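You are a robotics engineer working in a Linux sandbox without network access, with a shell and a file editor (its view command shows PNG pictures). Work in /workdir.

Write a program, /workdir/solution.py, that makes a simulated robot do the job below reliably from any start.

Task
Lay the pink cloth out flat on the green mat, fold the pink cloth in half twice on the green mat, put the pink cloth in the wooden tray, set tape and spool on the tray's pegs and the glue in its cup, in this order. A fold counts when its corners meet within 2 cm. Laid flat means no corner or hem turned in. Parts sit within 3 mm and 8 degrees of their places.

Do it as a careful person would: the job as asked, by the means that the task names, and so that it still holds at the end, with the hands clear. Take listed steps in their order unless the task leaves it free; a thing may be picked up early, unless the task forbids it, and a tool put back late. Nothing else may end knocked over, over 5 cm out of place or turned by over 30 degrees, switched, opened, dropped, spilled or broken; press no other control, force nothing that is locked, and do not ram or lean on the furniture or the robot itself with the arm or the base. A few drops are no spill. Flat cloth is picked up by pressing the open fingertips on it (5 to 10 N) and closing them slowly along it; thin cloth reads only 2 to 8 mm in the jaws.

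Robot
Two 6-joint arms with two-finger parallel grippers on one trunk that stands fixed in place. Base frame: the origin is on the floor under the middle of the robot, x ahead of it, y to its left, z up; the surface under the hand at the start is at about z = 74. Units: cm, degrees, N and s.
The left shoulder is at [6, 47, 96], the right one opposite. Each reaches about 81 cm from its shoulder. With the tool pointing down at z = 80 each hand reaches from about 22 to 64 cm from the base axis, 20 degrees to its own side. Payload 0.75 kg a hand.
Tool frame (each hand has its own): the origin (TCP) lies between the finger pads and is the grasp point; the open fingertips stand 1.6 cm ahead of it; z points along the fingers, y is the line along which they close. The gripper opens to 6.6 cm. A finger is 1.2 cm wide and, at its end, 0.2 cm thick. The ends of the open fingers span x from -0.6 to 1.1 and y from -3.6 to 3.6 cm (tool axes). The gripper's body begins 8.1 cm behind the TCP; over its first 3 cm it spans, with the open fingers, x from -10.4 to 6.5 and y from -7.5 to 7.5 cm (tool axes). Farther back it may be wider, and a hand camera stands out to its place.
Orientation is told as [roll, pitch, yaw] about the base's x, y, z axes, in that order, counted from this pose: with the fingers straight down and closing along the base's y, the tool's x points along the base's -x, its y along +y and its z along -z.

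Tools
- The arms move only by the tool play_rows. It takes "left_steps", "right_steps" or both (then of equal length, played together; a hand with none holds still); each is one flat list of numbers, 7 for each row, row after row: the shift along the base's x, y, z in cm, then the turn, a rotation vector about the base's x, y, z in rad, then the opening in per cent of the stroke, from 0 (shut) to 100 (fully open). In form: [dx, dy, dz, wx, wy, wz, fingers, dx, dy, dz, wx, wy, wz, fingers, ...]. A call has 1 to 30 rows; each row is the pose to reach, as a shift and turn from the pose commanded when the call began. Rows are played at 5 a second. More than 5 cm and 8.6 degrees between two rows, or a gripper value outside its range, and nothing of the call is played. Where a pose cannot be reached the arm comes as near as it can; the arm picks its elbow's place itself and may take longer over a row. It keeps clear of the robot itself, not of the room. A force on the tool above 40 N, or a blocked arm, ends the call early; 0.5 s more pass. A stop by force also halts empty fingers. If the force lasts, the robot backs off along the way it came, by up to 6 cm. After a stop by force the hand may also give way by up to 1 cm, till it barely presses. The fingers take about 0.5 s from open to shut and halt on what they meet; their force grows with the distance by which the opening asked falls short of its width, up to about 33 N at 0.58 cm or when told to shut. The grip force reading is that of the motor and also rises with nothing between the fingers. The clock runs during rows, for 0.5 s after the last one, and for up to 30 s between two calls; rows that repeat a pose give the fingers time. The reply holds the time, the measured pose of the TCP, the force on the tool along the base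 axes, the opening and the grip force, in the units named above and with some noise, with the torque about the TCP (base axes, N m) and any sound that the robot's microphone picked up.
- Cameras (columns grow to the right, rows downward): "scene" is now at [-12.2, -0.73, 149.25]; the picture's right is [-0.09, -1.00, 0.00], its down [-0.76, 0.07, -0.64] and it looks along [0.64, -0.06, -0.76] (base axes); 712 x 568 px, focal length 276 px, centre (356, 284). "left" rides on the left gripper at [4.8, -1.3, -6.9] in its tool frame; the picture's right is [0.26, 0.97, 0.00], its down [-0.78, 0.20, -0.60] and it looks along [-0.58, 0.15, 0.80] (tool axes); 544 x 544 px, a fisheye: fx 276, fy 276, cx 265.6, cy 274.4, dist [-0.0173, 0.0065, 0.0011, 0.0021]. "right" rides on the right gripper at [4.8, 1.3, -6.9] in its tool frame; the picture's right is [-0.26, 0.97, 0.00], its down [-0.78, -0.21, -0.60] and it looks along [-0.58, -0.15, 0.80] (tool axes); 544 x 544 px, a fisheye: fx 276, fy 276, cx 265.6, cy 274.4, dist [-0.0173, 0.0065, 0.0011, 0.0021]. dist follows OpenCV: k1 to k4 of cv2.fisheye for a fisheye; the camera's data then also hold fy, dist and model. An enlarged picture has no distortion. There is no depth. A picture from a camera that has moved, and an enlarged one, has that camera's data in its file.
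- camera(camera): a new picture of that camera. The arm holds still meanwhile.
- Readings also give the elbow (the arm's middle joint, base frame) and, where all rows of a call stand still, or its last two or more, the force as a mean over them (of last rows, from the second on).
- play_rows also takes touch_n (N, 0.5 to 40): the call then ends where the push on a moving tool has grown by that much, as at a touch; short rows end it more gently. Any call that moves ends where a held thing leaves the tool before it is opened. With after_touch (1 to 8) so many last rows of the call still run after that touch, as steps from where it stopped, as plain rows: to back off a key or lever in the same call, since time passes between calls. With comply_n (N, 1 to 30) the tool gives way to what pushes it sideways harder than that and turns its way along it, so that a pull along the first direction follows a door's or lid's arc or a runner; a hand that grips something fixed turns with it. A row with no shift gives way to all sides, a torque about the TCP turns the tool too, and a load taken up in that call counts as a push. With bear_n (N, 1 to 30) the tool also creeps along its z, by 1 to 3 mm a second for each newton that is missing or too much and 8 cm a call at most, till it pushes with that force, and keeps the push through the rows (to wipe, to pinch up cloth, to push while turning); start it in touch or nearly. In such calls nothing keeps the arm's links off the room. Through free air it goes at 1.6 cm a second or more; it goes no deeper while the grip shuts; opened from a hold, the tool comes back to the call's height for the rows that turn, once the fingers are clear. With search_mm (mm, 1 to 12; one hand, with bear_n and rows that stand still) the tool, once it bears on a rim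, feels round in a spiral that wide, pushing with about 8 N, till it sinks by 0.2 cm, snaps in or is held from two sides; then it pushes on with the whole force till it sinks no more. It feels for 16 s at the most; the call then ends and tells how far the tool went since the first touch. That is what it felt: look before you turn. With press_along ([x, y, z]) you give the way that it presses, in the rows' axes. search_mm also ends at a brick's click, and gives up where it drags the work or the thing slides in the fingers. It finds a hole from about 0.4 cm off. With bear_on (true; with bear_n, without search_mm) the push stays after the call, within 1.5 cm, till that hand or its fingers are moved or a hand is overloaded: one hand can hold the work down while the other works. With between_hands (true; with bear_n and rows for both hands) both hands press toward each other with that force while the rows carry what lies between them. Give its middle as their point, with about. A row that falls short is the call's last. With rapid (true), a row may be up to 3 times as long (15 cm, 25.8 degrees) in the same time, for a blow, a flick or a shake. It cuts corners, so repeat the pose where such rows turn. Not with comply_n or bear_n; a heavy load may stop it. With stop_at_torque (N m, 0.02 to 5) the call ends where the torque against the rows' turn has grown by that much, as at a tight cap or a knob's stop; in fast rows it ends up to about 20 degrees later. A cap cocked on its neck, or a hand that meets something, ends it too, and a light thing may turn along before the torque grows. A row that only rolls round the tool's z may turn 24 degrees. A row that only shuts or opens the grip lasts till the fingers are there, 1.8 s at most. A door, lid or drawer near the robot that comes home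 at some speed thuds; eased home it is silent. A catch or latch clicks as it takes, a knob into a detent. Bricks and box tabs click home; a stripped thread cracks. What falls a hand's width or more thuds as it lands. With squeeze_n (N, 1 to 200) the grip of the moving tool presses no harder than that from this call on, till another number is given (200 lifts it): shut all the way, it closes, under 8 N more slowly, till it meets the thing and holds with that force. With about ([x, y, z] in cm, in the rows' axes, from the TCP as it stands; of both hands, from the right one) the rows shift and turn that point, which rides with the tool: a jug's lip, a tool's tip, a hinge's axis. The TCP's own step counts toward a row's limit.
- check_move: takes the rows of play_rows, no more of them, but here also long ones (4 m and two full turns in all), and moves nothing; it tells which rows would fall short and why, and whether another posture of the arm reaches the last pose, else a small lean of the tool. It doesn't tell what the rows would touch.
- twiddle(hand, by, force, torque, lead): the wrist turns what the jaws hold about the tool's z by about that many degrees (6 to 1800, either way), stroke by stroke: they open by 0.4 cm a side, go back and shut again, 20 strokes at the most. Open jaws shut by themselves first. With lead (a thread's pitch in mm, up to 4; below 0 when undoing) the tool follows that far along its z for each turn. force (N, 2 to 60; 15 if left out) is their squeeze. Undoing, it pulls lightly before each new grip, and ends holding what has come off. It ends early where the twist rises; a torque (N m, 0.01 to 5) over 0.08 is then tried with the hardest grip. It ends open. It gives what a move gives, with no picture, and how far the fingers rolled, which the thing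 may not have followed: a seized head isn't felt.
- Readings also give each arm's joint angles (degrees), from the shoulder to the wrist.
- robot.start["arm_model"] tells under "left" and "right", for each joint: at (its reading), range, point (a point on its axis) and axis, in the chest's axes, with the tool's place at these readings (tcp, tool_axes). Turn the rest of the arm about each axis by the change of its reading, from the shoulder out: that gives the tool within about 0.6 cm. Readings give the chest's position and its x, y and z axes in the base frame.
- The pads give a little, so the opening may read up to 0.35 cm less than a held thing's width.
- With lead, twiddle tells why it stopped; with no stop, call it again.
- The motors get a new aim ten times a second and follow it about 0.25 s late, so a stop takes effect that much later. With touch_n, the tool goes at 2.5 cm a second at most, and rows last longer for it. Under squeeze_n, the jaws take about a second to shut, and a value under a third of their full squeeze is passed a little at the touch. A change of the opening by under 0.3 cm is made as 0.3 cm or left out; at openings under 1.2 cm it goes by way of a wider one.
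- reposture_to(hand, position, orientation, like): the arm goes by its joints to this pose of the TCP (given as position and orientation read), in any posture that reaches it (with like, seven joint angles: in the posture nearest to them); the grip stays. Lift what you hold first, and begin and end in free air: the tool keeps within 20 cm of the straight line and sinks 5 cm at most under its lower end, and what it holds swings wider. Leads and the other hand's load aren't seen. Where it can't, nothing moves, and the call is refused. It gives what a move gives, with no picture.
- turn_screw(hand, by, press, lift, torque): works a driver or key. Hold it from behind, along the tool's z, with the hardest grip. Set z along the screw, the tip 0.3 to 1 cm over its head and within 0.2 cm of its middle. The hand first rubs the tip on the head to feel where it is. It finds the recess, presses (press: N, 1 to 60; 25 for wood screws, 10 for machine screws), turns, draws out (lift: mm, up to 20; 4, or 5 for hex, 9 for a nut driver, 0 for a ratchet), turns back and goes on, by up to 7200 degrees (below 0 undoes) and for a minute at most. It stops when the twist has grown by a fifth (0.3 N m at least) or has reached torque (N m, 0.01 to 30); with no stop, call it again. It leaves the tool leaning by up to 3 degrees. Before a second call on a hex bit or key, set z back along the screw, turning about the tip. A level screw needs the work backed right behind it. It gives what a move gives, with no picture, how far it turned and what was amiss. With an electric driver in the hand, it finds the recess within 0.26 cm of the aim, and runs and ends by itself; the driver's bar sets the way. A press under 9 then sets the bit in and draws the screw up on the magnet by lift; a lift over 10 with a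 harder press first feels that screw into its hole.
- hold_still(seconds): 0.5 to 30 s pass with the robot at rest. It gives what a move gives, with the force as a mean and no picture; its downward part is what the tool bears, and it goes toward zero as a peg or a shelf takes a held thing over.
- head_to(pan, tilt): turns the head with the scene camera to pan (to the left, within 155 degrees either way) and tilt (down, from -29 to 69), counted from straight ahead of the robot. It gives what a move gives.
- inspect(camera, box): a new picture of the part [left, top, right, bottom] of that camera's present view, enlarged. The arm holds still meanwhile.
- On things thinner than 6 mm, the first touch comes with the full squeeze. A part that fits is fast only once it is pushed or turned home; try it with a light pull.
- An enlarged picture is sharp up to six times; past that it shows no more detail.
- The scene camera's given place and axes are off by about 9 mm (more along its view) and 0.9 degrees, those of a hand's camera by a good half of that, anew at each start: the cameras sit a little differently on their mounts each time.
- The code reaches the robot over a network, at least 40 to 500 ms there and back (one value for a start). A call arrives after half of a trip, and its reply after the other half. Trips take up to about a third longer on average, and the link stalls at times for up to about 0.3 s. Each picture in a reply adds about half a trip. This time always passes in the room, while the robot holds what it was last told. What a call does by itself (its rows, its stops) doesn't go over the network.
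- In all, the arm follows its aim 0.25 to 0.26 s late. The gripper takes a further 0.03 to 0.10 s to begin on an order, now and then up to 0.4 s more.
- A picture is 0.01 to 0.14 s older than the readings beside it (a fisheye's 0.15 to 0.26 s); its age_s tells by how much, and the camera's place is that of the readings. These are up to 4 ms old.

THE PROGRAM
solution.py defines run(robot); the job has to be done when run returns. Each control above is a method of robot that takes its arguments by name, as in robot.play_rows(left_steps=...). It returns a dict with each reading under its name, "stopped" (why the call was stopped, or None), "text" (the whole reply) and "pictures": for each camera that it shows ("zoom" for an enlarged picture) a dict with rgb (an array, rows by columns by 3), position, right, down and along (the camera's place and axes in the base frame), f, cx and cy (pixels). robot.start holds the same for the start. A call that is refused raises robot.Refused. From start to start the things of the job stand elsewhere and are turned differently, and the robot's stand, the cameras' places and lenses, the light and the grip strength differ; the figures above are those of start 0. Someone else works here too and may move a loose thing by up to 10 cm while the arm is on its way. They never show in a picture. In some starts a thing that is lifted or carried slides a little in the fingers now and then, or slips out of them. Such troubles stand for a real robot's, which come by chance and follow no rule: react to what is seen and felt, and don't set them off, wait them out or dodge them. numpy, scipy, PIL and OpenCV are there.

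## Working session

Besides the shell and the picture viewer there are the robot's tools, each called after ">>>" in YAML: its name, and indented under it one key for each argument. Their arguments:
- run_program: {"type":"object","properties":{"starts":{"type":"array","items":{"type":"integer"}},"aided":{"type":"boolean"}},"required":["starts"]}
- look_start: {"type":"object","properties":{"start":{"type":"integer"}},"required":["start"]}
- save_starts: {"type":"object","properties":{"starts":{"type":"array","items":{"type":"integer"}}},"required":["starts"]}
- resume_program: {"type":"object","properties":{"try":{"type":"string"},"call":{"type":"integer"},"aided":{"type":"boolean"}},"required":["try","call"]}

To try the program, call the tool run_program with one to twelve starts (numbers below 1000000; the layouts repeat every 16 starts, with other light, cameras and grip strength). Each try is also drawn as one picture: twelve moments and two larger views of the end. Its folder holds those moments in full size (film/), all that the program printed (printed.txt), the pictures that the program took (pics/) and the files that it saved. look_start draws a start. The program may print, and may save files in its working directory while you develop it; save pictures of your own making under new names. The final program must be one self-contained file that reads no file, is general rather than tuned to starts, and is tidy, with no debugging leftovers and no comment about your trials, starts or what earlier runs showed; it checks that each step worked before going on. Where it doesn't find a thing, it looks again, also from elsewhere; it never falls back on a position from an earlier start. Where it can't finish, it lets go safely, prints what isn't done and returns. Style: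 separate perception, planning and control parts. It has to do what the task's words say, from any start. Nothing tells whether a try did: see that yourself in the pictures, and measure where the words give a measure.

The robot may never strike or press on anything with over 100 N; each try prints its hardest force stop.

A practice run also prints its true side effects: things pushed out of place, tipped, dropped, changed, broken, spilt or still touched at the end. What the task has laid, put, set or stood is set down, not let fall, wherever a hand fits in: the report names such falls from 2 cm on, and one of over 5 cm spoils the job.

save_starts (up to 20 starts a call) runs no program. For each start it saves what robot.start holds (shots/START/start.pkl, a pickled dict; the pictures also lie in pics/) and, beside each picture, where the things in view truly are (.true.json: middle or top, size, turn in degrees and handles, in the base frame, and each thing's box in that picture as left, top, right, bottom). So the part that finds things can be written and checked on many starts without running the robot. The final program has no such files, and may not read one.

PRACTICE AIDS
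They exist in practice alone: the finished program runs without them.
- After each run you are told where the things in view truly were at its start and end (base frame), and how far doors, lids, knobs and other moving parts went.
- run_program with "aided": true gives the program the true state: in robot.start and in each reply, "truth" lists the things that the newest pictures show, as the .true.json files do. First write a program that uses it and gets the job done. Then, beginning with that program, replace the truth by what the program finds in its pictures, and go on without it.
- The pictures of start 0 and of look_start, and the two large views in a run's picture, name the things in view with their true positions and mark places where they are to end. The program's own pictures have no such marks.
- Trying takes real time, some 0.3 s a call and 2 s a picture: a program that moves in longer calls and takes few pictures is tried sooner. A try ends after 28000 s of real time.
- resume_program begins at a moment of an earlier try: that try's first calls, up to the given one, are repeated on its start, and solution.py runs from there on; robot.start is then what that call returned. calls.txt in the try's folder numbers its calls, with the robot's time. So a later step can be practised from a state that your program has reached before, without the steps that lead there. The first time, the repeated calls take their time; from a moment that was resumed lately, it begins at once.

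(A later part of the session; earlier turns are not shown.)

View /tmp/m.png

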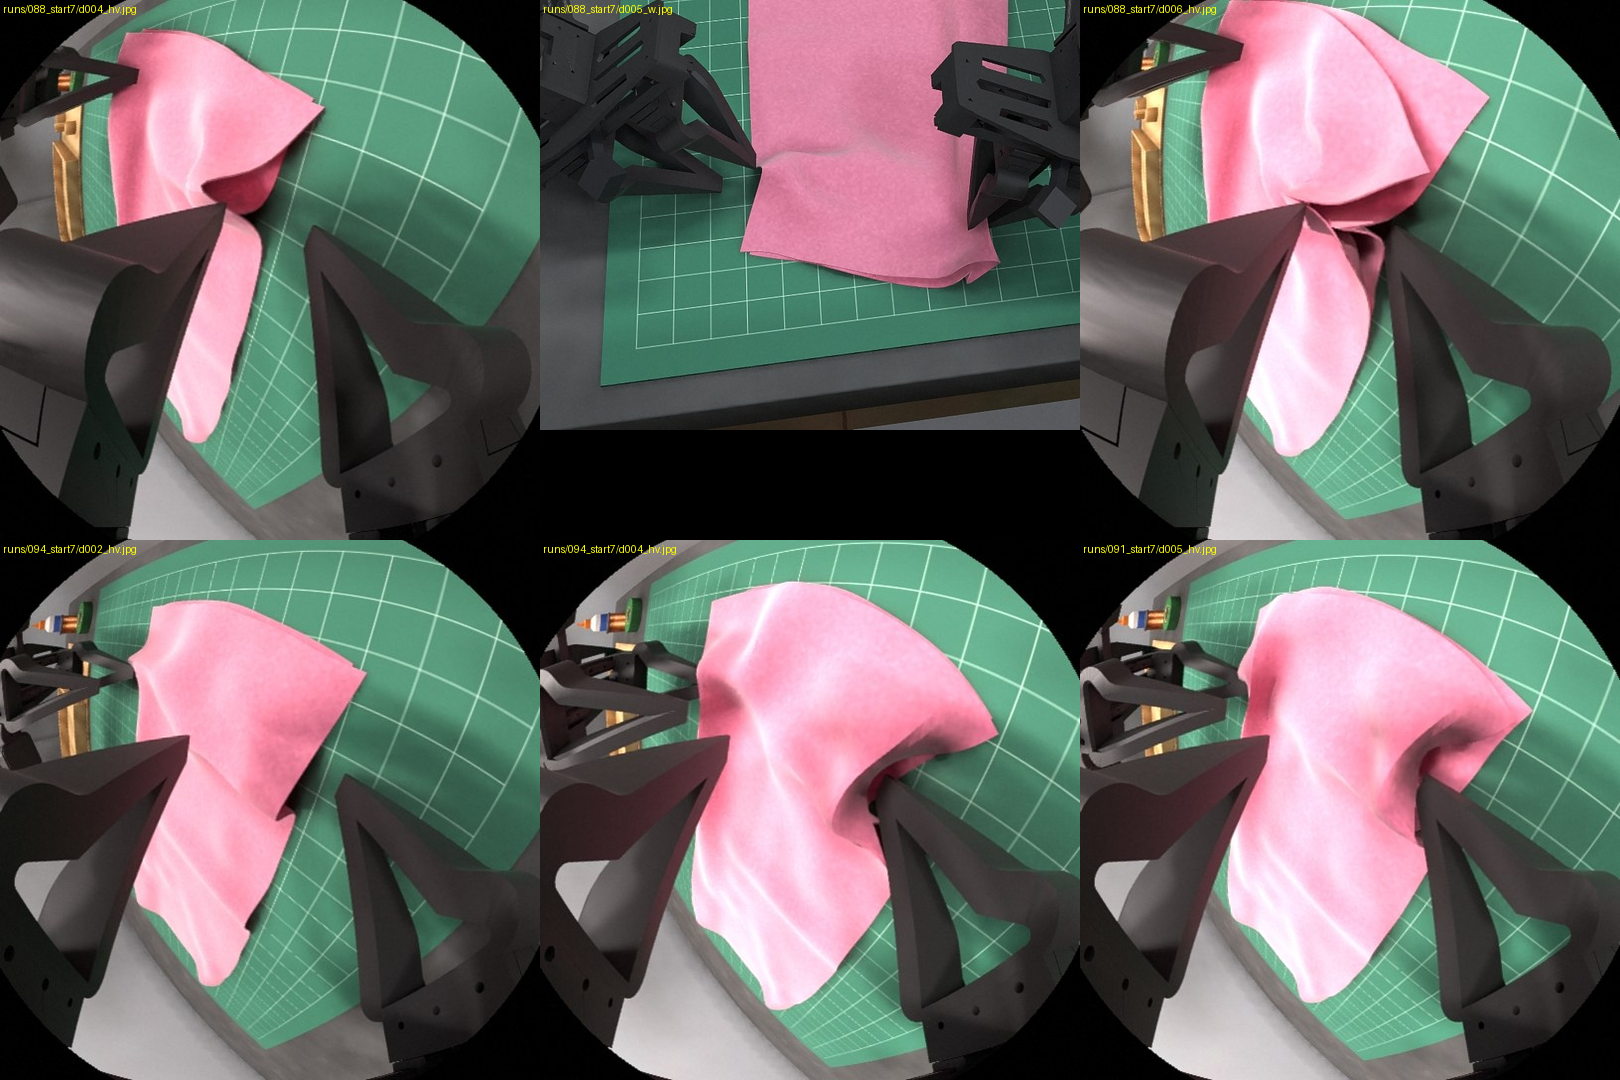

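```bash
cd /workdir; wc -l src/*.py; cat src/10_base.py src/40_arm.py
```

```text
  293 src/10_base.py
  158 src/20_cloth_vision.py
  174 src/30_part_vision.py
  166 src/40_arm.py
  117 src/50_plan.py
   59 src/55_part_plan.py
  300 src/60_control.py
  262 src/70_spread.py
  158 src/75_fold.py
  129 src/90_parts.py
   34 src/95_job.py
 1850 total
"""Spread, fold and stow a cloth, then set tape, spool and glue on the tray's fittings.

Parts: geometry, perception, arm model, planning, control, and the steps of the job.
Units are cm, degrees and N in the base frame; joint angles are in radians.
"""
import copy
import itertools
import math
from typing import NamedTuple

import cv2
import numpy as np
from scipy.optimize import least_squares
from scipy.spatial.transform import Rotation

SIDES = ("left", "right")
OTHER = {"left": "right", "right": "left"}
SIGN = {"left": 1.0, "right": -1.0}
UP = np.array([0.0, 0.0, 1.0])

TABLE_Z = 74.0
MAT_Z = 74.2
MAT_HALF = 23.0                  # the mat's lines are 2 cm apart and end 2 cm inside its edge
CLOTH = 35.0                     # the side of the square cloth
STROKE = 6.6
TIP_AHEAD = 1.6                  # from the TCP to the fingertips
TIP_CORNER_X = 0.93              # tool x of the fingertip corner that the hand camera sees
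TIPS = np.array([0.35, 0.0, TIP_AHEAD])
TOOL_DOWN = np.diag([-1.0, 1.0, -1.0])


class Trouble(Exception):
    """A step did not go as planned and has to be looked at again."""


# ======================================================================== geometry

def norm(v):
    return float(np.linalg.norm(v))


def unit(v):
    return np.asarray(v, float) / max(norm(v), 1e-9)


def wrap(angle, period=360.0):
    return (angle + period / 2) % period - period / 2


def bearing(v):
    return math.degrees(math.atan2(v[1], v[0]))


def toward(angle):
    return np.array([math.cos(math.radians(angle)), math.sin(math.radians(angle))])


def cross2(a, b):
    return a[..., 0] * b[..., 1] - a[..., 1] * b[..., 0]


def at(xy, z):
    return np.array([xy[0], xy[1], z], float)


def turn(axes, angles):
    return Rotation.from_euler(axes, angles, degrees=True).as_matrix()


def turn_by(vector):
    return Rotation.from_rotvec(vector).as_matrix()


def turn_vector(matrix):
    return Rotation.from_matrix(matrix).as_rotvec()


class Frame(NamedTuple):
    """A place and heading on the table."""
    origin: np.ndarray
    yaw: float

    def to_base(self, local):
        return np.asarray(local, float) @ turn("z", self.yaw)[:2, :2].T + self.origin

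    def to_local(self, xy):
        return (np.asarray(xy, float)[..., :2] - self.origin) @ turn("z", self.yaw)[:2, :2]


class View:
    """A picture with its camera's lens and pose."""

    def __init__(self, picture):
        self.rgb = np.ascontiguousarray(picture["rgb"])
        self.p = np.array(picture["position"], float)
        axes = np.array([picture["right"], picture["down"], picture["along"]], float).T
        self.R = Rotation.from_matrix(axes).as_matrix()
        self.f = float(picture["f"])
        self.centre = np.array([picture["cx"], picture["cy"]], float) - 0.5
        fisheye = picture.get("model") == "fisheye"
        self.lens = [*np.asarray(picture["dist"], float)[::-1], 1.0] if fisheye else None

    def posed(self, p, R):
        view = copy.copy(self)
        view.p, view.R = p, R
        return view

    def rays(self, pixels):
        m = (np.asarray(pixels, float) - self.centre) / self.f
        radius = np.maximum(np.linalg.norm(m, axis=-1, keepdims=True), 1e-9)
        angle = np.arctan(radius)
        if self.lens is not None:
            for _ in range(8):
                angle = radius / np.polyval(self.lens, angle * angle)
        return np.concatenate([m / radius * np.sin(angle), np.cos(angle)], -1) @ self.R.T

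    def on_level(self, pixels, z):
        rays = self.rays(pixels)
        return (self.p + rays * ((z - self.p[2]) / np.minimum(rays[..., 2:], -1e-3)))[..., :2]

    def pixels(self, points):
        q = (np.asarray(points, float) - self.p) @ self.R
        if self.lens is None:
            return q[..., :2] / np.maximum(q[..., 2:], 1e-3) * self.f + self.centre
        radius = np.maximum(np.linalg.norm(q[..., :2], axis=-1, keepdims=True), 1e-9)
        angle = np.arctan2(radius, q[..., 2:])
        return q[..., :2] / radius * angle * np.polyval(self.lens, angle * angle) * self.f + self.centre

    def shows(self, points):
        """Which points lie within the picture, and within a fisheye's circle."""
        pixels = self.pixels(points)
        inside = np.all((pixels > 4) & (pixels < np.array(self.rgb.shape[1::-1]) - 5), -1)
        return inside & (self.lens is None or np.linalg.norm(pixels - self.centre, axis=-1) < 1.05 * self.f)

    def sample(self, image, points):
        uv = self.pixels(points).astype(np.float32)
        return cv2.remap(image, uv[..., 0], uv[..., 1], cv2.INTER_LINEAR)


class TopView:
    """A square of one level, redrawn from above: far is up and left is left."""

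    def __init__(self, view, centre, half, z, cell=0.1):
        self.corner, self.cell = np.asarray(centre[:2], float) + half, cell
        steps = np.arange(int(2 * half / cell)) * cell
        x, y = np.meshgrid(self.corner[0] - steps, self.corner[1] - steps, indexing="ij")
        self.points = np.stack([x, y, np.full_like(x, z)], -1)
        self.rgb = view.sample(view.rgb, self.points)

    def to_base(self, pixels):
        return self.corner - np.asarray(pixels, float)[..., ::-1] * self.cell

    def to_pixels(self, xy):
        return ((self.corner - np.asarray(xy, float)[..., :2]) / self.cell)[..., ::-1]


# ======================================================================== perception: mat and fingers

def colour_mask(rgb, hues, saturation, value, blur=1.0):
    """Pixels with a hue (0 to 180, may wrap round) in this range and enough colour and light."""
    h, s, v = cv2.split(cv2.cvtColor(cv2.GaussianBlur(rgb, (0, 0), blur), cv2.COLOR_RGB2HSV))
    within = (h.astype(int) - hues[0]) % 180 <= (hues[1] - hues[0]) % 180
    return (within & (s >= saturation) & (v >= value)).astype(np.uint8)


def disc(size):
    return cv2.getStructuringElement(cv2.MORPH_ELLIPSE, (size, size))


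def largest_contour(mask):
    contours, _ = cv2.findContours(mask, cv2.RETR_EXTERNAL, cv2.CHAIN_APPROX_NONE)
    return max(contours, key=cv2.contourArea) if contours else None


def mat_mask(rgb):
    return cv2.morphologyEx(colour_mask(rgb, (66, 95), 45, 35, 1.5), cv2.MORPH_CLOSE, disc(5))


def line_points(rgb):
    """Points on the mat's bright lines, with the lines' directions, in pixels."""
    light = np.log(cv2.GaussianBlur(rgb[..., :2].astype(np.float32).sum(2), (0, 0), 1.3) + 8)
    gx, gy = (cv2.Sobel(light, cv2.CV_32F, *order) / 8 for order in ((1, 0), (0, 1)))
    xx, xy, yy = (cv2.Sobel(light, cv2.CV_32F, *order) / 4 for order in ((2, 0), (1, 1), (0, 2)))
    spread = np.hypot((xx - yy) / 2, xy)
    across, along = (xx + yy) / 2 - spread, (xx + yy) / 2 + spread
    angle = 0.5 * np.arctan2(-2 * xy, yy - xx)
    offset = -(gx * np.cos(angle) + gy * np.sin(angle)) / np.minimum(across, -1e-6)
    crest = (across < -0.008) & (np.abs(along) < -0.25 * across) & (np.abs(offset) < 0.55)
    v, u = np.nonzero(crest & (cv2.erode(mat_mask(rgb), disc(11)) > 0))
    keep = slice(None, None, max(1, len(u) // 2000))
    v, u = v[keep], u[keep]
    normal = np.c_[np.cos(angle[v, u]), np.sin(angle[v, u])]
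    return np.c_[u, v] + normal * offset[v, u][:, None], normal[:, ::-1] * [1, -1]


def fit_grid(view, yaw, rough):
    """Camera pose from the mat's lines.

    Returns the camera's axes in the mat's frame, its place over the mat's middle modulo the
    2 cm pitch, and its height; None if too few lines fit. With rough, the given axes may be
    several degrees off.
    """
    pixels, tangents = line_points(view.rgb)
    to_mat = turn("z", -yaw)
    rays = view.rays(pixels) @ to_mat.T
    planes = np.cross(rays, view.rays(pixels + tangents) @ to_mat.T)
    steep = rays[:, 2] < -0.4
    rays, planes = rays[steep], planes[steep] / np.linalg.norm(planes[steep], axis=1, keepdims=True)
    if len(rays) < 150:
        return None

    def slant(w):
        turned = planes @ turn_by(w).T
        return turned[:, :2][np.arange(len(turned)), np.abs(turned[:, :2]).argmin(1)]

    w = np.zeros(3)
    for scale in (0.1, 0.03) if rough else ():
        w = least_squares(lambda w: np.r_[slant(w), 0.3 * w], w, loss="cauchy", f_scale=scale).x
    straight = np.abs(slant(w)) < 0.12
    axis = np.abs((planes @ turn_by(w).T)[straight, :2]).argmax(1)
    rays = rays[straight]
    if min(axis.sum(), (1 - axis).sum()) < 50:
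        return None
    weight = rays[:, 2] ** 2

    def slopes(w):
        turned = rays @ turn_by(w).T
        return turned[np.arange(len(rays)), axis] / -turned[:, 2]

    def misses(x):
        return wrap(x[5] * slopes(x[:3]) + x[3:5][axis] + 1.0, 2.0) * weight

    height = view.p[2] - MAT_Z
    heights = height + np.arange(-1.0, 1.0, 0.015) * (2.5 + 0.03 * height)
    waves = np.exp(1j * np.pi * heights[:, None] * slopes(w)) * weight
    sums = np.stack([waves[:, axis == k].sum(1) for k in (0, 1)], 1)
    best = np.abs(sums).sum(1).argmax()
    x = np.r_[w, 1.0 - np.angle(sums[best]) / np.pi, heights[best]]
    for scale in (0.2, 0.05):
        x = least_squares(misses, x, loss="cauchy", f_scale=scale).x
    if np.mean(np.abs(misses(x)) / weight < 0.15) < 0.8:
        return None
    return turn_by(x[:3]) @ to_mat @ view.R, x[3:5], x[5]


def find_mat(view):
    """The mat's frame, from its far and side edges: the robot may hide the near one."""
    top = TopView(view, (50.0, 0.0), 60.0, MAT_Z, 0.15)
    contour = largest_contour(cv2.morphologyEx(mat_mask(top.rgb), cv2.MORPH_OPEN, disc(15)))
    if contour is None or cv2.contourArea(contour) * top.cell ** 2 < 1.5 * MAT_HALF ** 2:
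        return None
    edge = top.to_base(contour[:, 0]).astype(np.float32)
    box = cv2.boxPoints(cv2.minAreaRect(edge))
    axes = Frame(np.zeros(2), wrap(bearing(box[1] - box[0]), 90.0))
    local = axes.to_local(edge)
    middle = [local[:, 0].max() - MAT_HALF, (local[:, 1].max() + local[:, 1].min()) / 2]
    return Frame(axes.to_base(middle), axes.yaw)


def locate_on_mat(view, mat):
    """The view with the camera pose that the mat's lines and edges give, or None."""
    fit = fit_grid(view, mat.yaw, rough=True)
    if fit is None:
        return None
    R, phase, height = fit
    guess = mat.to_local(view.p)
    guess = guess + wrap(phase - guess, 2.0)
    pixels = np.mgrid[4:view.rgb.shape[1]:4, 4:view.rgb.shape[0]:4].reshape(2, -1).T
    green = mat_mask(view.rgb)[pixels[:, 1], pixels[:, 0]] > 0
    lit = green | (view.rgb[pixels[:, 1], pixels[:, 0]].max(1) > 45)
    ground = view.posed(at(guess, height), R).on_level(pixels[lit], 0.0)
    shifts = np.array(list(itertools.product((-4.0, -2.0, 0.0, 2.0, 4.0), repeat=2)))
    wrong = [np.sum((np.abs(ground + s).max(1) < MAT_HALF) != green[lit]) + 3 * s @ s for s in shifts]
    place = mat.to_base(guess + shifts[np.argmin(wrong)])
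    return view.posed(at(place, MAT_Z + height), turn("z", mat.yaw) @ R)


def find_fingertips(view):
    """Pixels of the two open fingertips' corners; the view is posed in the tool frame."""
    light = np.log(cv2.GaussianBlur(view.rgb[..., 1], (0, 0), 0.8).astype(np.float32) + 12)
    light = np.clip((light - 2.4) * 80, 0, 255).astype(np.uint8)
    tips = []
    for sign in (-1, 1):
        corner = np.array([TIP_CORNER_X, sign * STROKE / 2, TIP_AHEAD])
        start = view.pixels(corner).round().astype(int) - 55
        window = light[start[1]:start[1] + 110, start[0]:start[0] + 110]
        _, dark = cv2.threshold(window, 0, 1, cv2.THRESH_BINARY_INV + cv2.THRESH_OTSU)
        edge = largest_contour(dark)[:, 0] + start
        outward = unit(view.pixels(corner + [0.1, -0.05 * sign, 0.05]) - view.pixels(corner))
        reach = edge @ outward
        tips.append(edge[reach > reach.max() - 1.0].mean(0) + 1.5 * outward)
    return np.array(tips)


# ======================================================================== arm model

class Place(NamedTuple):
    """Where a hand is to be: its fingertips, its front's heading, and the fingers' tilt to the front and left."""
    p: np.ndarray
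    heading: float
    tilt: float = 0.0
    roll: float = 0.0

    def moved(self, shift):
        return self._replace(p=self.p + shift)

    def at_height(self, z):
        return self._replace(p=at(self.p, z))


class Arm:
    """Kinematics of one arm, and the errors of its readings as learnt from views of the mat."""

    # Joint zeros (6), give under gravity (3), base shift (3), camera shift (3) and turn (3).
    USUAL = np.r_[np.radians([0, 1.0, -1.2, 0, 0, 0, -0.6, 1.9, 0.0]), np.zeros(9)]
    SPREAD = np.r_[np.radians([1.5, 1, 1, 4, 3, 4, 0.3, 0.4, 0.3]), 1.5, 1.5, 0.3, 0.7, 0.7, 0.9,
                   np.radians([0.4, 0.4, 0.4])]
    FRICTION = np.radians([0.22, 0.68, 0.52, 0.3, 0.42, 0.28])
    WRIST_REACH = 58.3
    MOST_SPIN = 145.0

    def __init__(self, side, start):
        model = start["arm_model"][side]
        points = np.array(model["point"], float)
        self.shoulder = np.array(start["chest position"], float) + points[1]
        self.upper, self.fore = norm(points[3] - points[1]), norm(points[5] - points[3])
        self.hand = norm(np.array(model["tcp"]) - points[5])
        self.side = side
        p, R = self.read_pose(start)
        camera = View(start["pictures"][side])
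        self.mount_p, self.mount_R = R.T @ (camera.p - p), R.T @ camera.R
        self.errors = self.USUAL.copy()
        self.sightings, self.tip_rays = [], []

    def read_pose(self, reply):
        return (np.array(reply[self.side + "_position"], float),
                turn("xyz", reply[self.side + "_orientation"]) @ TOOL_DOWN)

    def forward(self, q):
        q = np.asarray(q, float)
        waist, upper, fore = q[..., 0], q[..., 1], q[..., 1] + q[..., 2]
        R = (Rotation.from_euler("ZY", np.stack([waist, fore], -1))
             * Rotation.from_euler("ZYZ", q[..., 3:])).as_matrix()
        out = self.upper * np.sin(upper) + self.fore * np.sin(fore)
        rise = self.upper * np.cos(upper) + self.fore * np.cos(fore)
        wrist = self.shoulder + np.stack([out * np.cos(waist), out * np.sin(waist), rise], -1)
        return wrist + self.hand * R[..., 2], R

    def inverse(self, p, R):
        wrist = p - self.hand * R[:, 2] - self.shoulder
        a, b = self.upper, self.fore
        d = min(norm(wrist), a + b - 0.3)
        waist = math.atan2(wrist[1], wrist[0])
        upper = math.atan2(norm(wrist[:2]), wrist[2]) - math.acos((a * a + d * d - b * b) / (2 * a * d))
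        elbow = math.pi - math.acos((a * a + b * b - d * d) / (2 * a * b))
        forearm = Rotation.from_euler("ZY", [waist, upper + elbow])
        return np.r_[waist, upper, elbow, (forearm.inv() * Rotation.from_matrix(R)).as_euler("ZYZ")]

    def deviation(self, q, errors):
        """True minus read joint angles."""
        fore = q[..., 1] + q[..., 2]
        hand = 8.0 * np.sin(fore + q[..., 4])
        elbow = self.fore * np.sin(fore) + hand
        shoulder = self.upper * np.sin(q[..., 1]) + elbow
        zero = np.zeros_like(hand)
        give = np.stack([zero, errors[6] * shoulder, errors[7] * elbow, zero, errors[8] * hand, zero], -1)
        return errors[:6] + give / 50.0

    def true_pose(self, q, errors=None):
        errors = self.errors if errors is None else errors
        p, R = self.forward(q + self.deviation(q, errors))
        return p + errors[9:12], R

    def camera_pose(self, q, errors):
        p, R = self.true_pose(q, errors)
        return p + R @ (self.mount_p + errors[12:15]), R @ turn_by(errors[15:]) @ self.mount_R

    def joints_for(self, place):
        """The joint readings at which the hand truly is at this place."""
        R = self.rotation(place)
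        q = self.inverse(place.p - R @ TIPS - self.errors[9:12], R)
        return q - self.deviation(q, self.errors)

    def joints_at(self, view):
        R = view.R @ self.mount_R.T
        return self.inverse(view.p - R @ self.mount_p, R)

    def corrected(self, view):
        return view.posed(*self.camera_pose(self.joints_at(view), self.errors))

    def learn_fingertips(self, view):
        in_tool = view.posed(self.mount_p, self.mount_R)
        self.tip_rays.append(in_tool.rays(find_fingertips(in_tool)))

    def learn(self, view, located):
        """Take in one picture whose true camera pose is known, and fit the errors anew."""
        self.sightings.append((self.joints_at(view), located.p, located.R))
        q, places, axes = (np.array(column) for column in zip(*self.sightings))
        tips = np.array([[TIP_CORNER_X, sign * STROKE / 2, TIP_AHEAD] for sign in (-1, 1)])
        rays = np.median(self.tip_rays, 0) if self.tip_rays else np.zeros((2, 3))

        def misfit(x):
            errors = self.USUAL + x * self.SPREAD
            p, R = self.camera_pose(q, errors)
            tip_miss = np.cross(rays @ turn_by(errors[15:]).T, tips - self.mount_p - errors[12:15])
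            return np.r_[(p - places).ravel() / 0.06, turn_vector(R @ axes.transpose(0, 2, 1)).ravel() / 0.002,
                         tip_miss.ravel() / 0.03, x]

        start = (self.errors - self.USUAL) / self.SPREAD
        self.errors = self.USUAL + least_squares(misfit, start, loss="soft_l1", f_scale=3.0).x * self.SPREAD

    def azimuth(self, p):
        return bearing(np.asarray(p[:2]) - self.shoulder[:2])

    def spin(self, p, heading):
        return wrap(heading - self.azimuth(p))

    def track(self, start, end, turning, count):
        """Joint readings along a straight way on which the hand turns by this much against the arm."""
        places = []
        for u in np.linspace(0.0, 1.0, count):
            p = start.p + u * (end.p - start.p)
            heading = self.azimuth(p) + self.spin(start.p, start.heading) + u * turning
            places.append(Place(p, heading, *(start[2:] + u * np.subtract(end[2:], start[2:]))))
        return np.unwrap([self.joints_for(place) for place in places], axis=0)

    def way_round(self, start, end):
        """The turn from one heading to another that keeps the last joint within its range."""
        short = wrap(self.spin(end.p, end.heading) - self.spin(start.p, start.heading))
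        last = self.track(start, end, short, 5)[-1, 5]
        return short if abs(last) <= math.pi else short + math.copysign(360.0, last)

    def allowed(self, place):
        """The place with the nearest heading that the wrist's last joint can take."""
        spin = np.clip(self.spin(place.p, place.heading), -self.MOST_SPIN, self.MOST_SPIN)
        return place._replace(heading=self.azimuth(place.p) + spin)

    def overreach(self, p, fingers):
        """How far the wrist would be beyond its reach with the fingers pointing this way."""
        wrist = p - (self.hand + TIP_AHEAD) * fingers - self.errors[9:12]
        return np.linalg.norm(wrist - self.shoulder, axis=-1) - self.WRIST_REACH

    def rotation(self, place):
        """The tool's axes at a place, leaning outward by as much as the reach demands."""
        R = turn("ZYX", [place.heading, -place.tilt, place.roll]) @ TOOL_DOWN
        if self.overreach(place.p, R[:, 2]) <= 0:
            return R
        axis = at(toward(self.azimuth(place.p) - 90.0), 0.0)
        leans = turn_by(np.radians(np.arange(0.0, 85.0, 0.5))[:, None] * axis) @ R
        beyond = np.maximum(self.overreach(place.p, leans[:, :, 2]), 0.0)
        return leans[beyond.argmin()]

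    def level_tilt(self, p, heading):
        """The least tilt that reaches p with both fingertips equally high, or None."""
        for tilt in sorted(range(-34, 45, 2), key=abs):
            if self.overreach(p, turn("ZY", [heading, -tilt]) @ -UP) <= -0.2:
                return float(tilt)
        return None
```

```bash
cd /workdir; cat src/60_control.py src/50_plan.py
```

```text
# ======================================================================== control

class Rig:
    """Moves the hands in true coordinates and takes calibrated pictures."""

    def __init__(self, robot):
        self.robot, self.reply = robot, robot.start
        self.arms = {side: Arm(side, robot.start) for side in SIDES}
        self.lag = {side: np.zeros(6) for side in SIDES}
        self.opening = {side: STROKE for side in SIDES}
        self.empty = {side: 0.0 for side in SIDES}
        self.aim = {}
        for side, arm in self.arms.items():
            p, R = arm.read_pose(robot.start)
            self.aim[side] = Place(p + R @ TIPS, bearing(-R[:, 0]))
        self.scene = self.given_scene = View(robot.start["pictures"]["scene"])
        self.mat = None

    # ---- readings

    def joints(self, side):
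        arm = self.arms[side]
        return arm.inverse(*arm.read_pose(self.reply))

    def pose(self, side):
        return self.arms[side].true_pose(self.joints(side))

    def place(self, side):
        return self.aim[side]._replace(p=self.tips(side))

    def tips(self, side):
        p, R = self.pose(side)
        return p + R @ TIPS

    def width(self, side):
        return self.reply[side + "_width"]

    # ---- pictures

    def scene_view(self, points):
        """An enlarged picture of the scene camera that shows these points."""
        pixels = self.scene.pixels(points)
        size = np.array(self.scene.rgb.shape[1::-1])
        box = np.r_[np.clip(pixels.min(0), 0, size - 20), np.clip(pixels.max(0), 20, size)]
        reply = self.robot.inspect(camera="scene", box=[int(v) for v in box])
        return View(reply["pictures"]["zoom"]).posed(self.scene.p, self.scene.R)

    def table_view(self, centre, half, height=5.0):
        half = np.broadcast_to(half, 2)
        return self.scene_view([at(centre[:2] + half * [i, j], z) for i in (-1, 1) for j in (-1, 1)
                                for z in (TABLE_Z, TABLE_Z + height)])

    def hand_view(self, side, learn=False):
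        """A hand camera's picture; with learn, the mat in it also refines the arm's model."""
        arm = self.arms[side]
        view = View(self.robot.camera(camera=side)["pictures"][side])
        if learn:
            guess = arm.corrected(view)
            located = locate_on_mat(guess, self.mat)
            if located and (len(arm.sightings) < 3 or norm(located.p - guess.p) < 1.0):
                if len(arm.tip_rays) < 5 and self.width(side) > STROKE - 0.1:
                    arm.learn_fingertips(view)
                arm.learn(view, located)
        return arm.corrected(view)

    def find_tray(self, park=True):
        """The tray's frame; it stands to the right of the mat."""
        centre = self.mat.to_base([0.0, -38.0])
        for half in ((28.0, 30.0), (36.0, 42.0)):
            tray = find_tray(self.table_view(centre, half, 10.0), centre)
            if tray is not None:
                return tray
            if park:
                self.go("right", self.rest_place("right").moved([-6.0, -14.0, 6.0]))
        raise Trouble("the tray is not in view")

    # ---- motion

    def _leg(self, starts, ends, speed):
        """Joint readings for the rows of one straight leg, the same number for each hand."""
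        turns = {s: self.arms[s].way_round(starts[s], ends[s]) for s in ends}
        size = max(max(norm(ends[s].p - starts[s].p), abs(turns[s]) / 3,
                       norm(np.subtract(ends[s][2:], starts[s][2:])) / 3) for s in ends)
        count = 2 + int(size / 1.5)
        tracks, effort = {}, np.full(count - 1, 1e-6)
        for side, end in ends.items():
            tracks[side] = self.arms[side].track(starts[side], end, turns[side], count)
            p, R = self.arms[side].forward(tracks[side])
            angles = np.linalg.norm(turn_vector(R[1:] @ R[:-1].transpose(0, 2, 1)), axis=1)
            effort = np.max([effort, np.linalg.norm(np.diff(p, axis=0), axis=1) / speed, np.degrees(angles) / 6.8], 0)
        run = np.r_[0.0, np.cumsum(effort)]
        marks = np.linspace(0.0, run[-1], math.ceil(run[-1]) + 1)
        return {s: np.array([np.interp(marks, run, joint) for joint in t.T]).T for s, t in tracks.items()}

    def _commands(self, side, track):
        """Commanded joints for a track, led ahead of it by each joint's friction band."""
        now = self.joints(side)
        fade = np.clip(1.0 - np.arange(len(track)) / min(len(track) - 1, 6), 0.0, 1.0)[:, None]
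        track = track + fade * (now - track[0])
        lags, anchor = [self.lag[side]], now.copy()
        for q in track[1:]:
            moves = np.abs(q - anchor) > 0.001
            lags.append(np.where(moves, np.sign(q - anchor) * Arm.FRICTION, lags[-1]))
            anchor[moves] = q[moves]
        self.lag[side] = lags[-1]
        return track + np.array(lags)

    def follow(self, paths, speed=3.6, settle=0, opening=None, may_stop=False, **options):
        """Moves one or both hands through lists of places; speed is in cm a row."""
        starts, legs = {side: self.place(side) for side in paths}, []
        for ends in zip(*paths.values()):
            ends = dict(zip(paths, ends))
            legs.append(self._leg(starts, ends, speed))
            starts = ends
        poses = {}
        for side in paths:
            track = np.vstack([legs[0][side][:1]] + [leg[side][1:] for leg in legs])
            poses[side] = self._commands(side, track)
            self.aim[side] = starts[side]
            if opening is not None:
                self.opening[side] = opening
        while self._too_long(poses).any():
            gaps = np.nonzero(self._too_long(poses))[0]
            poses = {s: np.insert(q, gaps + 1, (q[gaps] + q[gaps + 1]) / 2, 0) for s, q in poses.items()}
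        poses = {s: self.arms[s].forward(np.vstack([q] + [q[-1:]] * settle)) for s, q in poses.items()}
        count = len(next(iter(poses.values()))[0]) - 1
        bounds = np.linspace(0, count, math.ceil(count / 30) + 1).round().astype(int)
        for first, last in zip(bounds[:-1], bounds[1:]):
            rows = {side: np.c_[p[first + 1:last + 1] - p[first], turn_vector(R[first + 1:last + 1] @ R[first].T),
                                np.full(last - first, self.opening[side])] for side, (p, R) in poses.items()}
            stopped = self.play(rows, **options)
            if stopped:
                for side in paths:
                    self.lag[side] = np.zeros(6)
                    self.aim[side] = self.place(side)._replace(heading=bearing(self.pose(side)[1][:, 1]) - 90.0)
                if may_stop:
                    return stopped
                raise Trouble(stopped)
        return None

    def _too_long(self, commands):
        long = False
        for side, q in commands.items():
            p, R = self.arms[side].forward(q)
            turns = np.linalg.norm(turn_vector(R[1:] @ R[:-1].transpose(0, 2, 1)), axis=1)
            long = long | (np.linalg.norm(np.diff(p, axis=0), axis=1) > 4.9) | (np.degrees(turns) > 8.4)
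        return long

    def play(self, rows, **options):
        """Plays rows whose last column is the opening in cm; returns why it stopped, if it did."""
        scale = [1, 1, 1, 1, 1, 1, 100.0 / STROKE]
        steps = {side + "_steps": [round(float(v), 5) for v in (np.asarray(r) * scale).ravel()]
                 for side, r in rows.items()}
        self.reply = self.robot.play_rows(**steps, **options)
        return self.reply["stopped"]

    def go(self, side, *places, **options):
        return self.follow({side: places}, **options)

    def reach(self, side, place, tolerance, tries=3, speed=2.0):
        """Goes to a place and corrects until the hand is there."""
        for _ in range(tries):
            if norm(self.tips(side) - place.p) < tolerance:
                break
            self.go(side, place, settle=1, speed=speed)

    def home_in(self, side, place, tolerance):
        """Comes down to a place the same way each time, so that the joints' friction repeats, till it is met."""
        back = 0.8 * toward(self.arms[side].azimuth(place.p) + 140.0)
        via = place.moved(at(back, 1.0))._replace(roll=place.roll + 1.5)
        for _ in range(4):
            self.go(side, via, place, speed=0.7, settle=1)
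            if norm(self.tips(side) - place.p) < tolerance:
                break

    def sink(self, side, depth, **options):
        """Goes slowly straight down, with no allowance for joints that turn round."""
        depths = np.linspace(0.0, depth, 2 + int(depth / 0.2))[1:]
        return self.play({side: [[0, 0, -d, 0, 0, 0, self.opening[side]] for d in depths]}, **options)

    def fingers(self, sides, *openings, **options):
        """Works the fingers through these openings while the hands stand still."""
        for side in sides:
            self.opening[side] = openings[-1]
        return self.play({side: [[0, 0, 0, 0, 0, 0, w] for w in openings] for side in sides}, **options)

    def rest_place(self, side):
        p = at(self.arms[side].shoulder[:2] + 27.0 * toward(-SIGN[side] * 8.0), 102.0)
        return Place(p, self.arms[side].azimuth(p))

    def park(self, *sides):
        """Lifts open hands and takes them out of the scene camera's way."""
        raised = {s: self.place(s).at_height(max(self.tips(s)[2], 86.0)) for s in sides}
        self.follow({s: [raised[s], self.rest_place(s)] for s in sides})

    def look_closely(self, spots):
        """Pictures of the hand cameras, each from where it sees its spot clear of the fingers."""
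        paths = {}
        for side, spot in spots.items():
            above = spot.moved(self.arms[side].rotation(spot.moved(9.0 * UP)) @ [-3.5, 0.0, -9.5])
            now = self.place(side)
            level = max(above.p[2], TABLE_Z + 12.0)
            paths[side] = [now.at_height(max(now.p[2], level)), above.at_height(level + 1.0), above]
        self.follow(paths, opening=STROKE, settle=2)
        return {side: self.hand_view(side, learn=True) for side in spots}

    def clear_of_fingers(self, side, view, points):
        """Which points a hand's camera sees well, on its own side of the fingertips."""
        p, R = self.pose(side)
        normal = np.cross(R[:, 1], p + R @ [TIP_CORNER_X + 0.4, 0.0, TIP_AHEAD] - view.p)
        rays = points - view.p
        ahead = rays @ view.R[:, 2] / np.linalg.norm(rays, axis=-1)
        return (rays @ normal * (normal @ R[:, 0]) > 0) & (ahead > math.cos(0.92))

    def press(self, slides, force, opening=None):
        """Presses the fingertips on the table; then the hands slide along it while the fingers go to this opening."""
        steps = 2 if max(map(norm, slides.values())) < 0.1 else 7
        shares = np.r_[np.zeros(12), np.linspace(0.0, 1.0, steps + 1)[1:], np.ones(2 if steps > 2 else 0)]
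        rows = {}
        for side, slide in slides.items():
            before = self.opening[side]
            self.opening[side] = before if opening is None else opening
            widths = before + shares * (self.opening[side] - before)
            rows[side] = np.c_[np.outer(shares, slide), np.zeros((len(shares), 4)), widths]
        return self.play(rows, bear_n=force, press_along=[0, 0, -1])

    def pinch(self, pinches, force=6.0, exact=False):
        """Presses the open fingertips on the cloth and shuts them along it.

        With exact, the hands first set down again until the fingertips stand just where they should.
        """
        above = {}
        for side, pinch in pinches.items():
            radial = pinch.middle - self.arms[side].shoulder[:2]
            drift = unit(radial) * np.interp(norm(radial), (30.0, 48.0), (0.0, 0.35))
            above[side] = pinch.place.moved(at(-drift, 0.6))
            self.opening[side] = pinch.width
        for _ in range(4):
            self.follow({s: [p.moved(3.0 * UP), p] for s, p in above.items()}, speed=2.0, settle=1)
            if not exact:
                for side, place in above.items():
                    self.reach(side, place, 0.4, tries=1)
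                break
            self.press({side: np.zeros(2) for side in above}, force)
            misses = {side: (self.tips(side) - pinches[side].place.p)[:2] for side in above}
            above = {side: place.moved(at(-0.85 * misses[side], 0.0)) for side, place in above.items()
                     if norm(misses[side]) > 0.45 or abs(misses[side] @ toward(place.heading + 90.0)) > 0.15}
            if not above:
                break
        self.press({side: pinch.slide for side, pinch in pinches.items()}, force, 0.0)

    def holds(self, side):
        return self.opening[side] == 0.0 and self.width(side) > self.empty[side] + 0.105

    def let_go_safely(self):
        """Lowers what the hands hold until it is borne, opens them and takes them away."""
        try:
            for side in SIDES:
                if self.holds(side):
                    self.go(side, self.place(side).at_height(TABLE_Z + 1.5), speed=1.0, touch_n=8.0, may_stop=True)
            self.fingers(SIDES, STROKE)
            self.park(*SIDES)
        except (Trouble, self.robot.Refused) as trouble:
            print("could not take the hands away:", trouble)

    # ---- calibration

    def calibrate(self):
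        """Ties the scene camera and both arms to the mat, whose lines give true poses."""
        self.follow({side: [self.rest_place(side)] for side in SIDES}, opening=0.0, settle=3)
        self.empty = {side: self.width(side) for side in SIDES}
        self.scene = self.given_scene = View(self.robot.camera(camera="scene")["pictures"]["scene"])
        mat = find_mat(self.scene)
        if mat is None:
            raise Trouble("the mat is not in view")
        view = self.table_view(mat.origin, MAT_HALF + 4.0, 0.0)
        mat = find_mat(view) or mat
        fit = fit_grid(view, mat.yaw, rough=False)
        if fit is not None:
            R, phase, height = fit
            view = view.posed(at(view.p, MAT_Z + height), turn("z", mat.yaw) @ R)
            mat = mat._replace(origin=(find_mat(view) or mat).origin)
            mat = mat._replace(origin=mat.to_base(wrap(mat.to_local(view.p) - phase, 2.0)))
            self.scene = self.scene.posed(view.p, view.R)
        self.mat = mat
        near = ((-15, 16, 86, 0), (-14, 17, 82, 55), (6, 17, 83, -10), (-3, 4, 84, -35))
        turns = {"left": (0, 1, 2, 3), "right": (3, 2, 1, 0)}
        for step in range(4):
            paths = {}
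            for side in SIDES:
                x, y, z, spin = near[turns[side][step]]
                p = at(mat.to_base([x, SIGN[side] * y]), z)
                paths[side] = [Place(p, self.arms[side].azimuth(p) + SIGN[side] * spin)]
            self.follow(paths, opening=STROKE, settle=2)
            for side in SIDES:
                self.hand_view(side, learn=True)
        if min(len(arm.sightings) for arm in self.arms.values()) < 2:
            raise Trouble("the hand cameras do not see the mat")



# ======================================================================== planning: cloth

class Style(NamedTuple):
    """A way to pinch at a corner: the fingers' opening, and the hand's headings less the corner's bisector."""
    width: float
    swings: tuple
    both_on_cloth: bool


ALONG_HEMS = Style(6.0, (0, 20, -20, 45, -45, 180, 135, -135, 90, -90), True)
ACROSS_EDGE = Style(6.0, (90, -90, 70, -70, 110, -110), False)
AT_TIP = Style(5.0, ACROSS_EDGE.swings, False)


class Pinch(NamedTuple):
    """Fingertips pressed on the cloth round a point; the hand slides along while they shut.

    swing is the hand's heading less the direction in which the cloth leaves it, and inset the
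    length of each hem that the grip takes up.
    """
    place: Place
    middle: np.ndarray
    width: float
    swing: float = 0.0
    inset: float = 0.0
    slide: np.ndarray = np.zeros(2)


def pinch_at(arm, middle, heading, width=6.0):
    """The pinch whose fingertips' lowest edge is at this point, or None if it is out of reach."""
    tilt = arm.level_tilt(at(middle, MAT_Z + 3.0), heading)
    if tilt is None or abs(arm.spin(middle, heading)) > Arm.MOST_SPIN:
        return None
    edge = turn("ZY", [heading, -tilt]) @ TOOL_DOWN @ [0.55 * np.clip(tilt / 6.0, -1.0, 1.0), 0.0, 0.0]
    return Pinch(Place(at(middle, MAT_Z) - edge, heading, tilt), middle, width)


def plan_pinch(arm, corner, style):
    """The best pinch next to a corner, or None.

    The fingers close across the corner's bisector with both tips on the cloth, or along it
    with the outer tip just off the cloth.
    """
    half_angle = math.radians(np.clip(corner.angle, 70.0, 140.0) / 2)
    options = []
    for rank, swing in enumerate(style.swings):
        along, across = np.abs(toward(swing))[::-1] * style.width / 2
        if style.both_on_cloth:
            depth = along + across / math.tan(half_angle) + 0.85 / math.sin(half_angle)
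            slide = np.zeros(2)
        else:
            depth, slide = along - 0.8, 0.3 * style.width * corner.inward
        pinch = pinch_at(arm, corner.xy + depth * corner.inward, bearing(corner.inward) + swing, style.width)
        if pinch:
            cost = 10.0 * (rank // 2) + abs(pinch.place.tilt) + abs(wrap(pinch.place.heading)) / 20.0
            inset = (depth + along + across) / math.sqrt(2)
            options.append((cost, rank, pinch._replace(swing=swing, inset=inset, slide=slide)))
    return min(options)[2] if options else None


def heap_corners(outline):
    """Corners of a heap; sharp ones that stand out come first."""
    return sorted(outline.corners(150.0), key=lambda c: max(c.angle, 55.0) - 3.0 * norm(c.xy - outline.middle))


def shoulders(outline, grip, sign):
    """Where the folds that run from a held corner meet the far hems; first that on the trail's side of this sign."""
    points = outline.points - grip
    length = np.linalg.norm(points, axis=1)
    aside = sign * cross2(unit(points[length.argmax()]), points)
    usable = (length > 24.0) & (length < CLOTH + 1.0)
    return [outline.farthest(lambda _: np.where(usable, way * aside + 0.15 * length, -99.0)) for way in (1, -1)]


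def trailing_corners(outline, grip, other):
    """Corners of a cloth laid down from two hands; those next to the first hand's corner come first."""
    along = unit(other - grip)
    depth = np.abs(cross2(along, outline.points - grip))

    def rank(corner):
        offset = corner.xy - grip
        return (-abs(cross2(along, offset)) + 0.35 * (offset @ along) + max(corner.angle - 100.0, 0.0) / 15.0
                + 2.0 * max(norm(offset) - CLOTH - 1.0, 0.0))

    corners = [c for c in outline.corners(155.0) if norm(c.xy - grip) > 19.0
               and abs(cross2(along, c.xy - grip)) > 0.6 * depth.max()]
    return sorted(corners, key=rank)


def share_hems(outline, arms, avoid=None):
    """For each hem within reach, which hand takes which end.

    Clear hems and near ones come first, and one that faces the bearing to avoid comes later.
    """
    shares = []
    for hem in find_hems(outline) if outline.area > 0.55 * CLOTH ** 2 else ():
        facing = wrap(bearing(hem.second.xy - hem.first.xy) - 90.0)
        ends = dict(zip(SIDES, (hem.second, hem.first) if abs(facing) < 50.0 else (hem.first, hem.second)))
        if all(plan_pinch(arms[side], end, AT_TIP) for side, end in ends.items()):
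            avoided = avoid is not None and abs(wrap(facing - avoid)) < 45.0
            shares.append((hem.doubt + 1.5 * (abs(facing) < 135.0) + 2.0 * avoided, ends))
    return [ends for _, ends in sorted(shares, key=lambda share: share[0])]


def spot_on_mat(mat, handy, half_size):
    """The middle, nearest to a handy point, for a thing that is to lie well within the mat."""
    room = MAT_HALF - 2.5 - np.asarray(half_size)
    return mat.to_base(np.clip(mat.to_local(handy), -room, room))


def scoop_place(arm, point, inward, roll, width):
    """The hand, leaning back, with its lower fingertip just over the table before this point of an edge."""
    place = Place(at(point - 1.3 * inward, MAT_Z + 0.7), bearing(inward) - 90.0, 0.0, roll)
    R = arm.rotation(place)
    return place.moved(R[:, 1] * np.sign(R[2, 1]) * width / 2 + 0.6 * abs(R[2, 0]) * UP)
```

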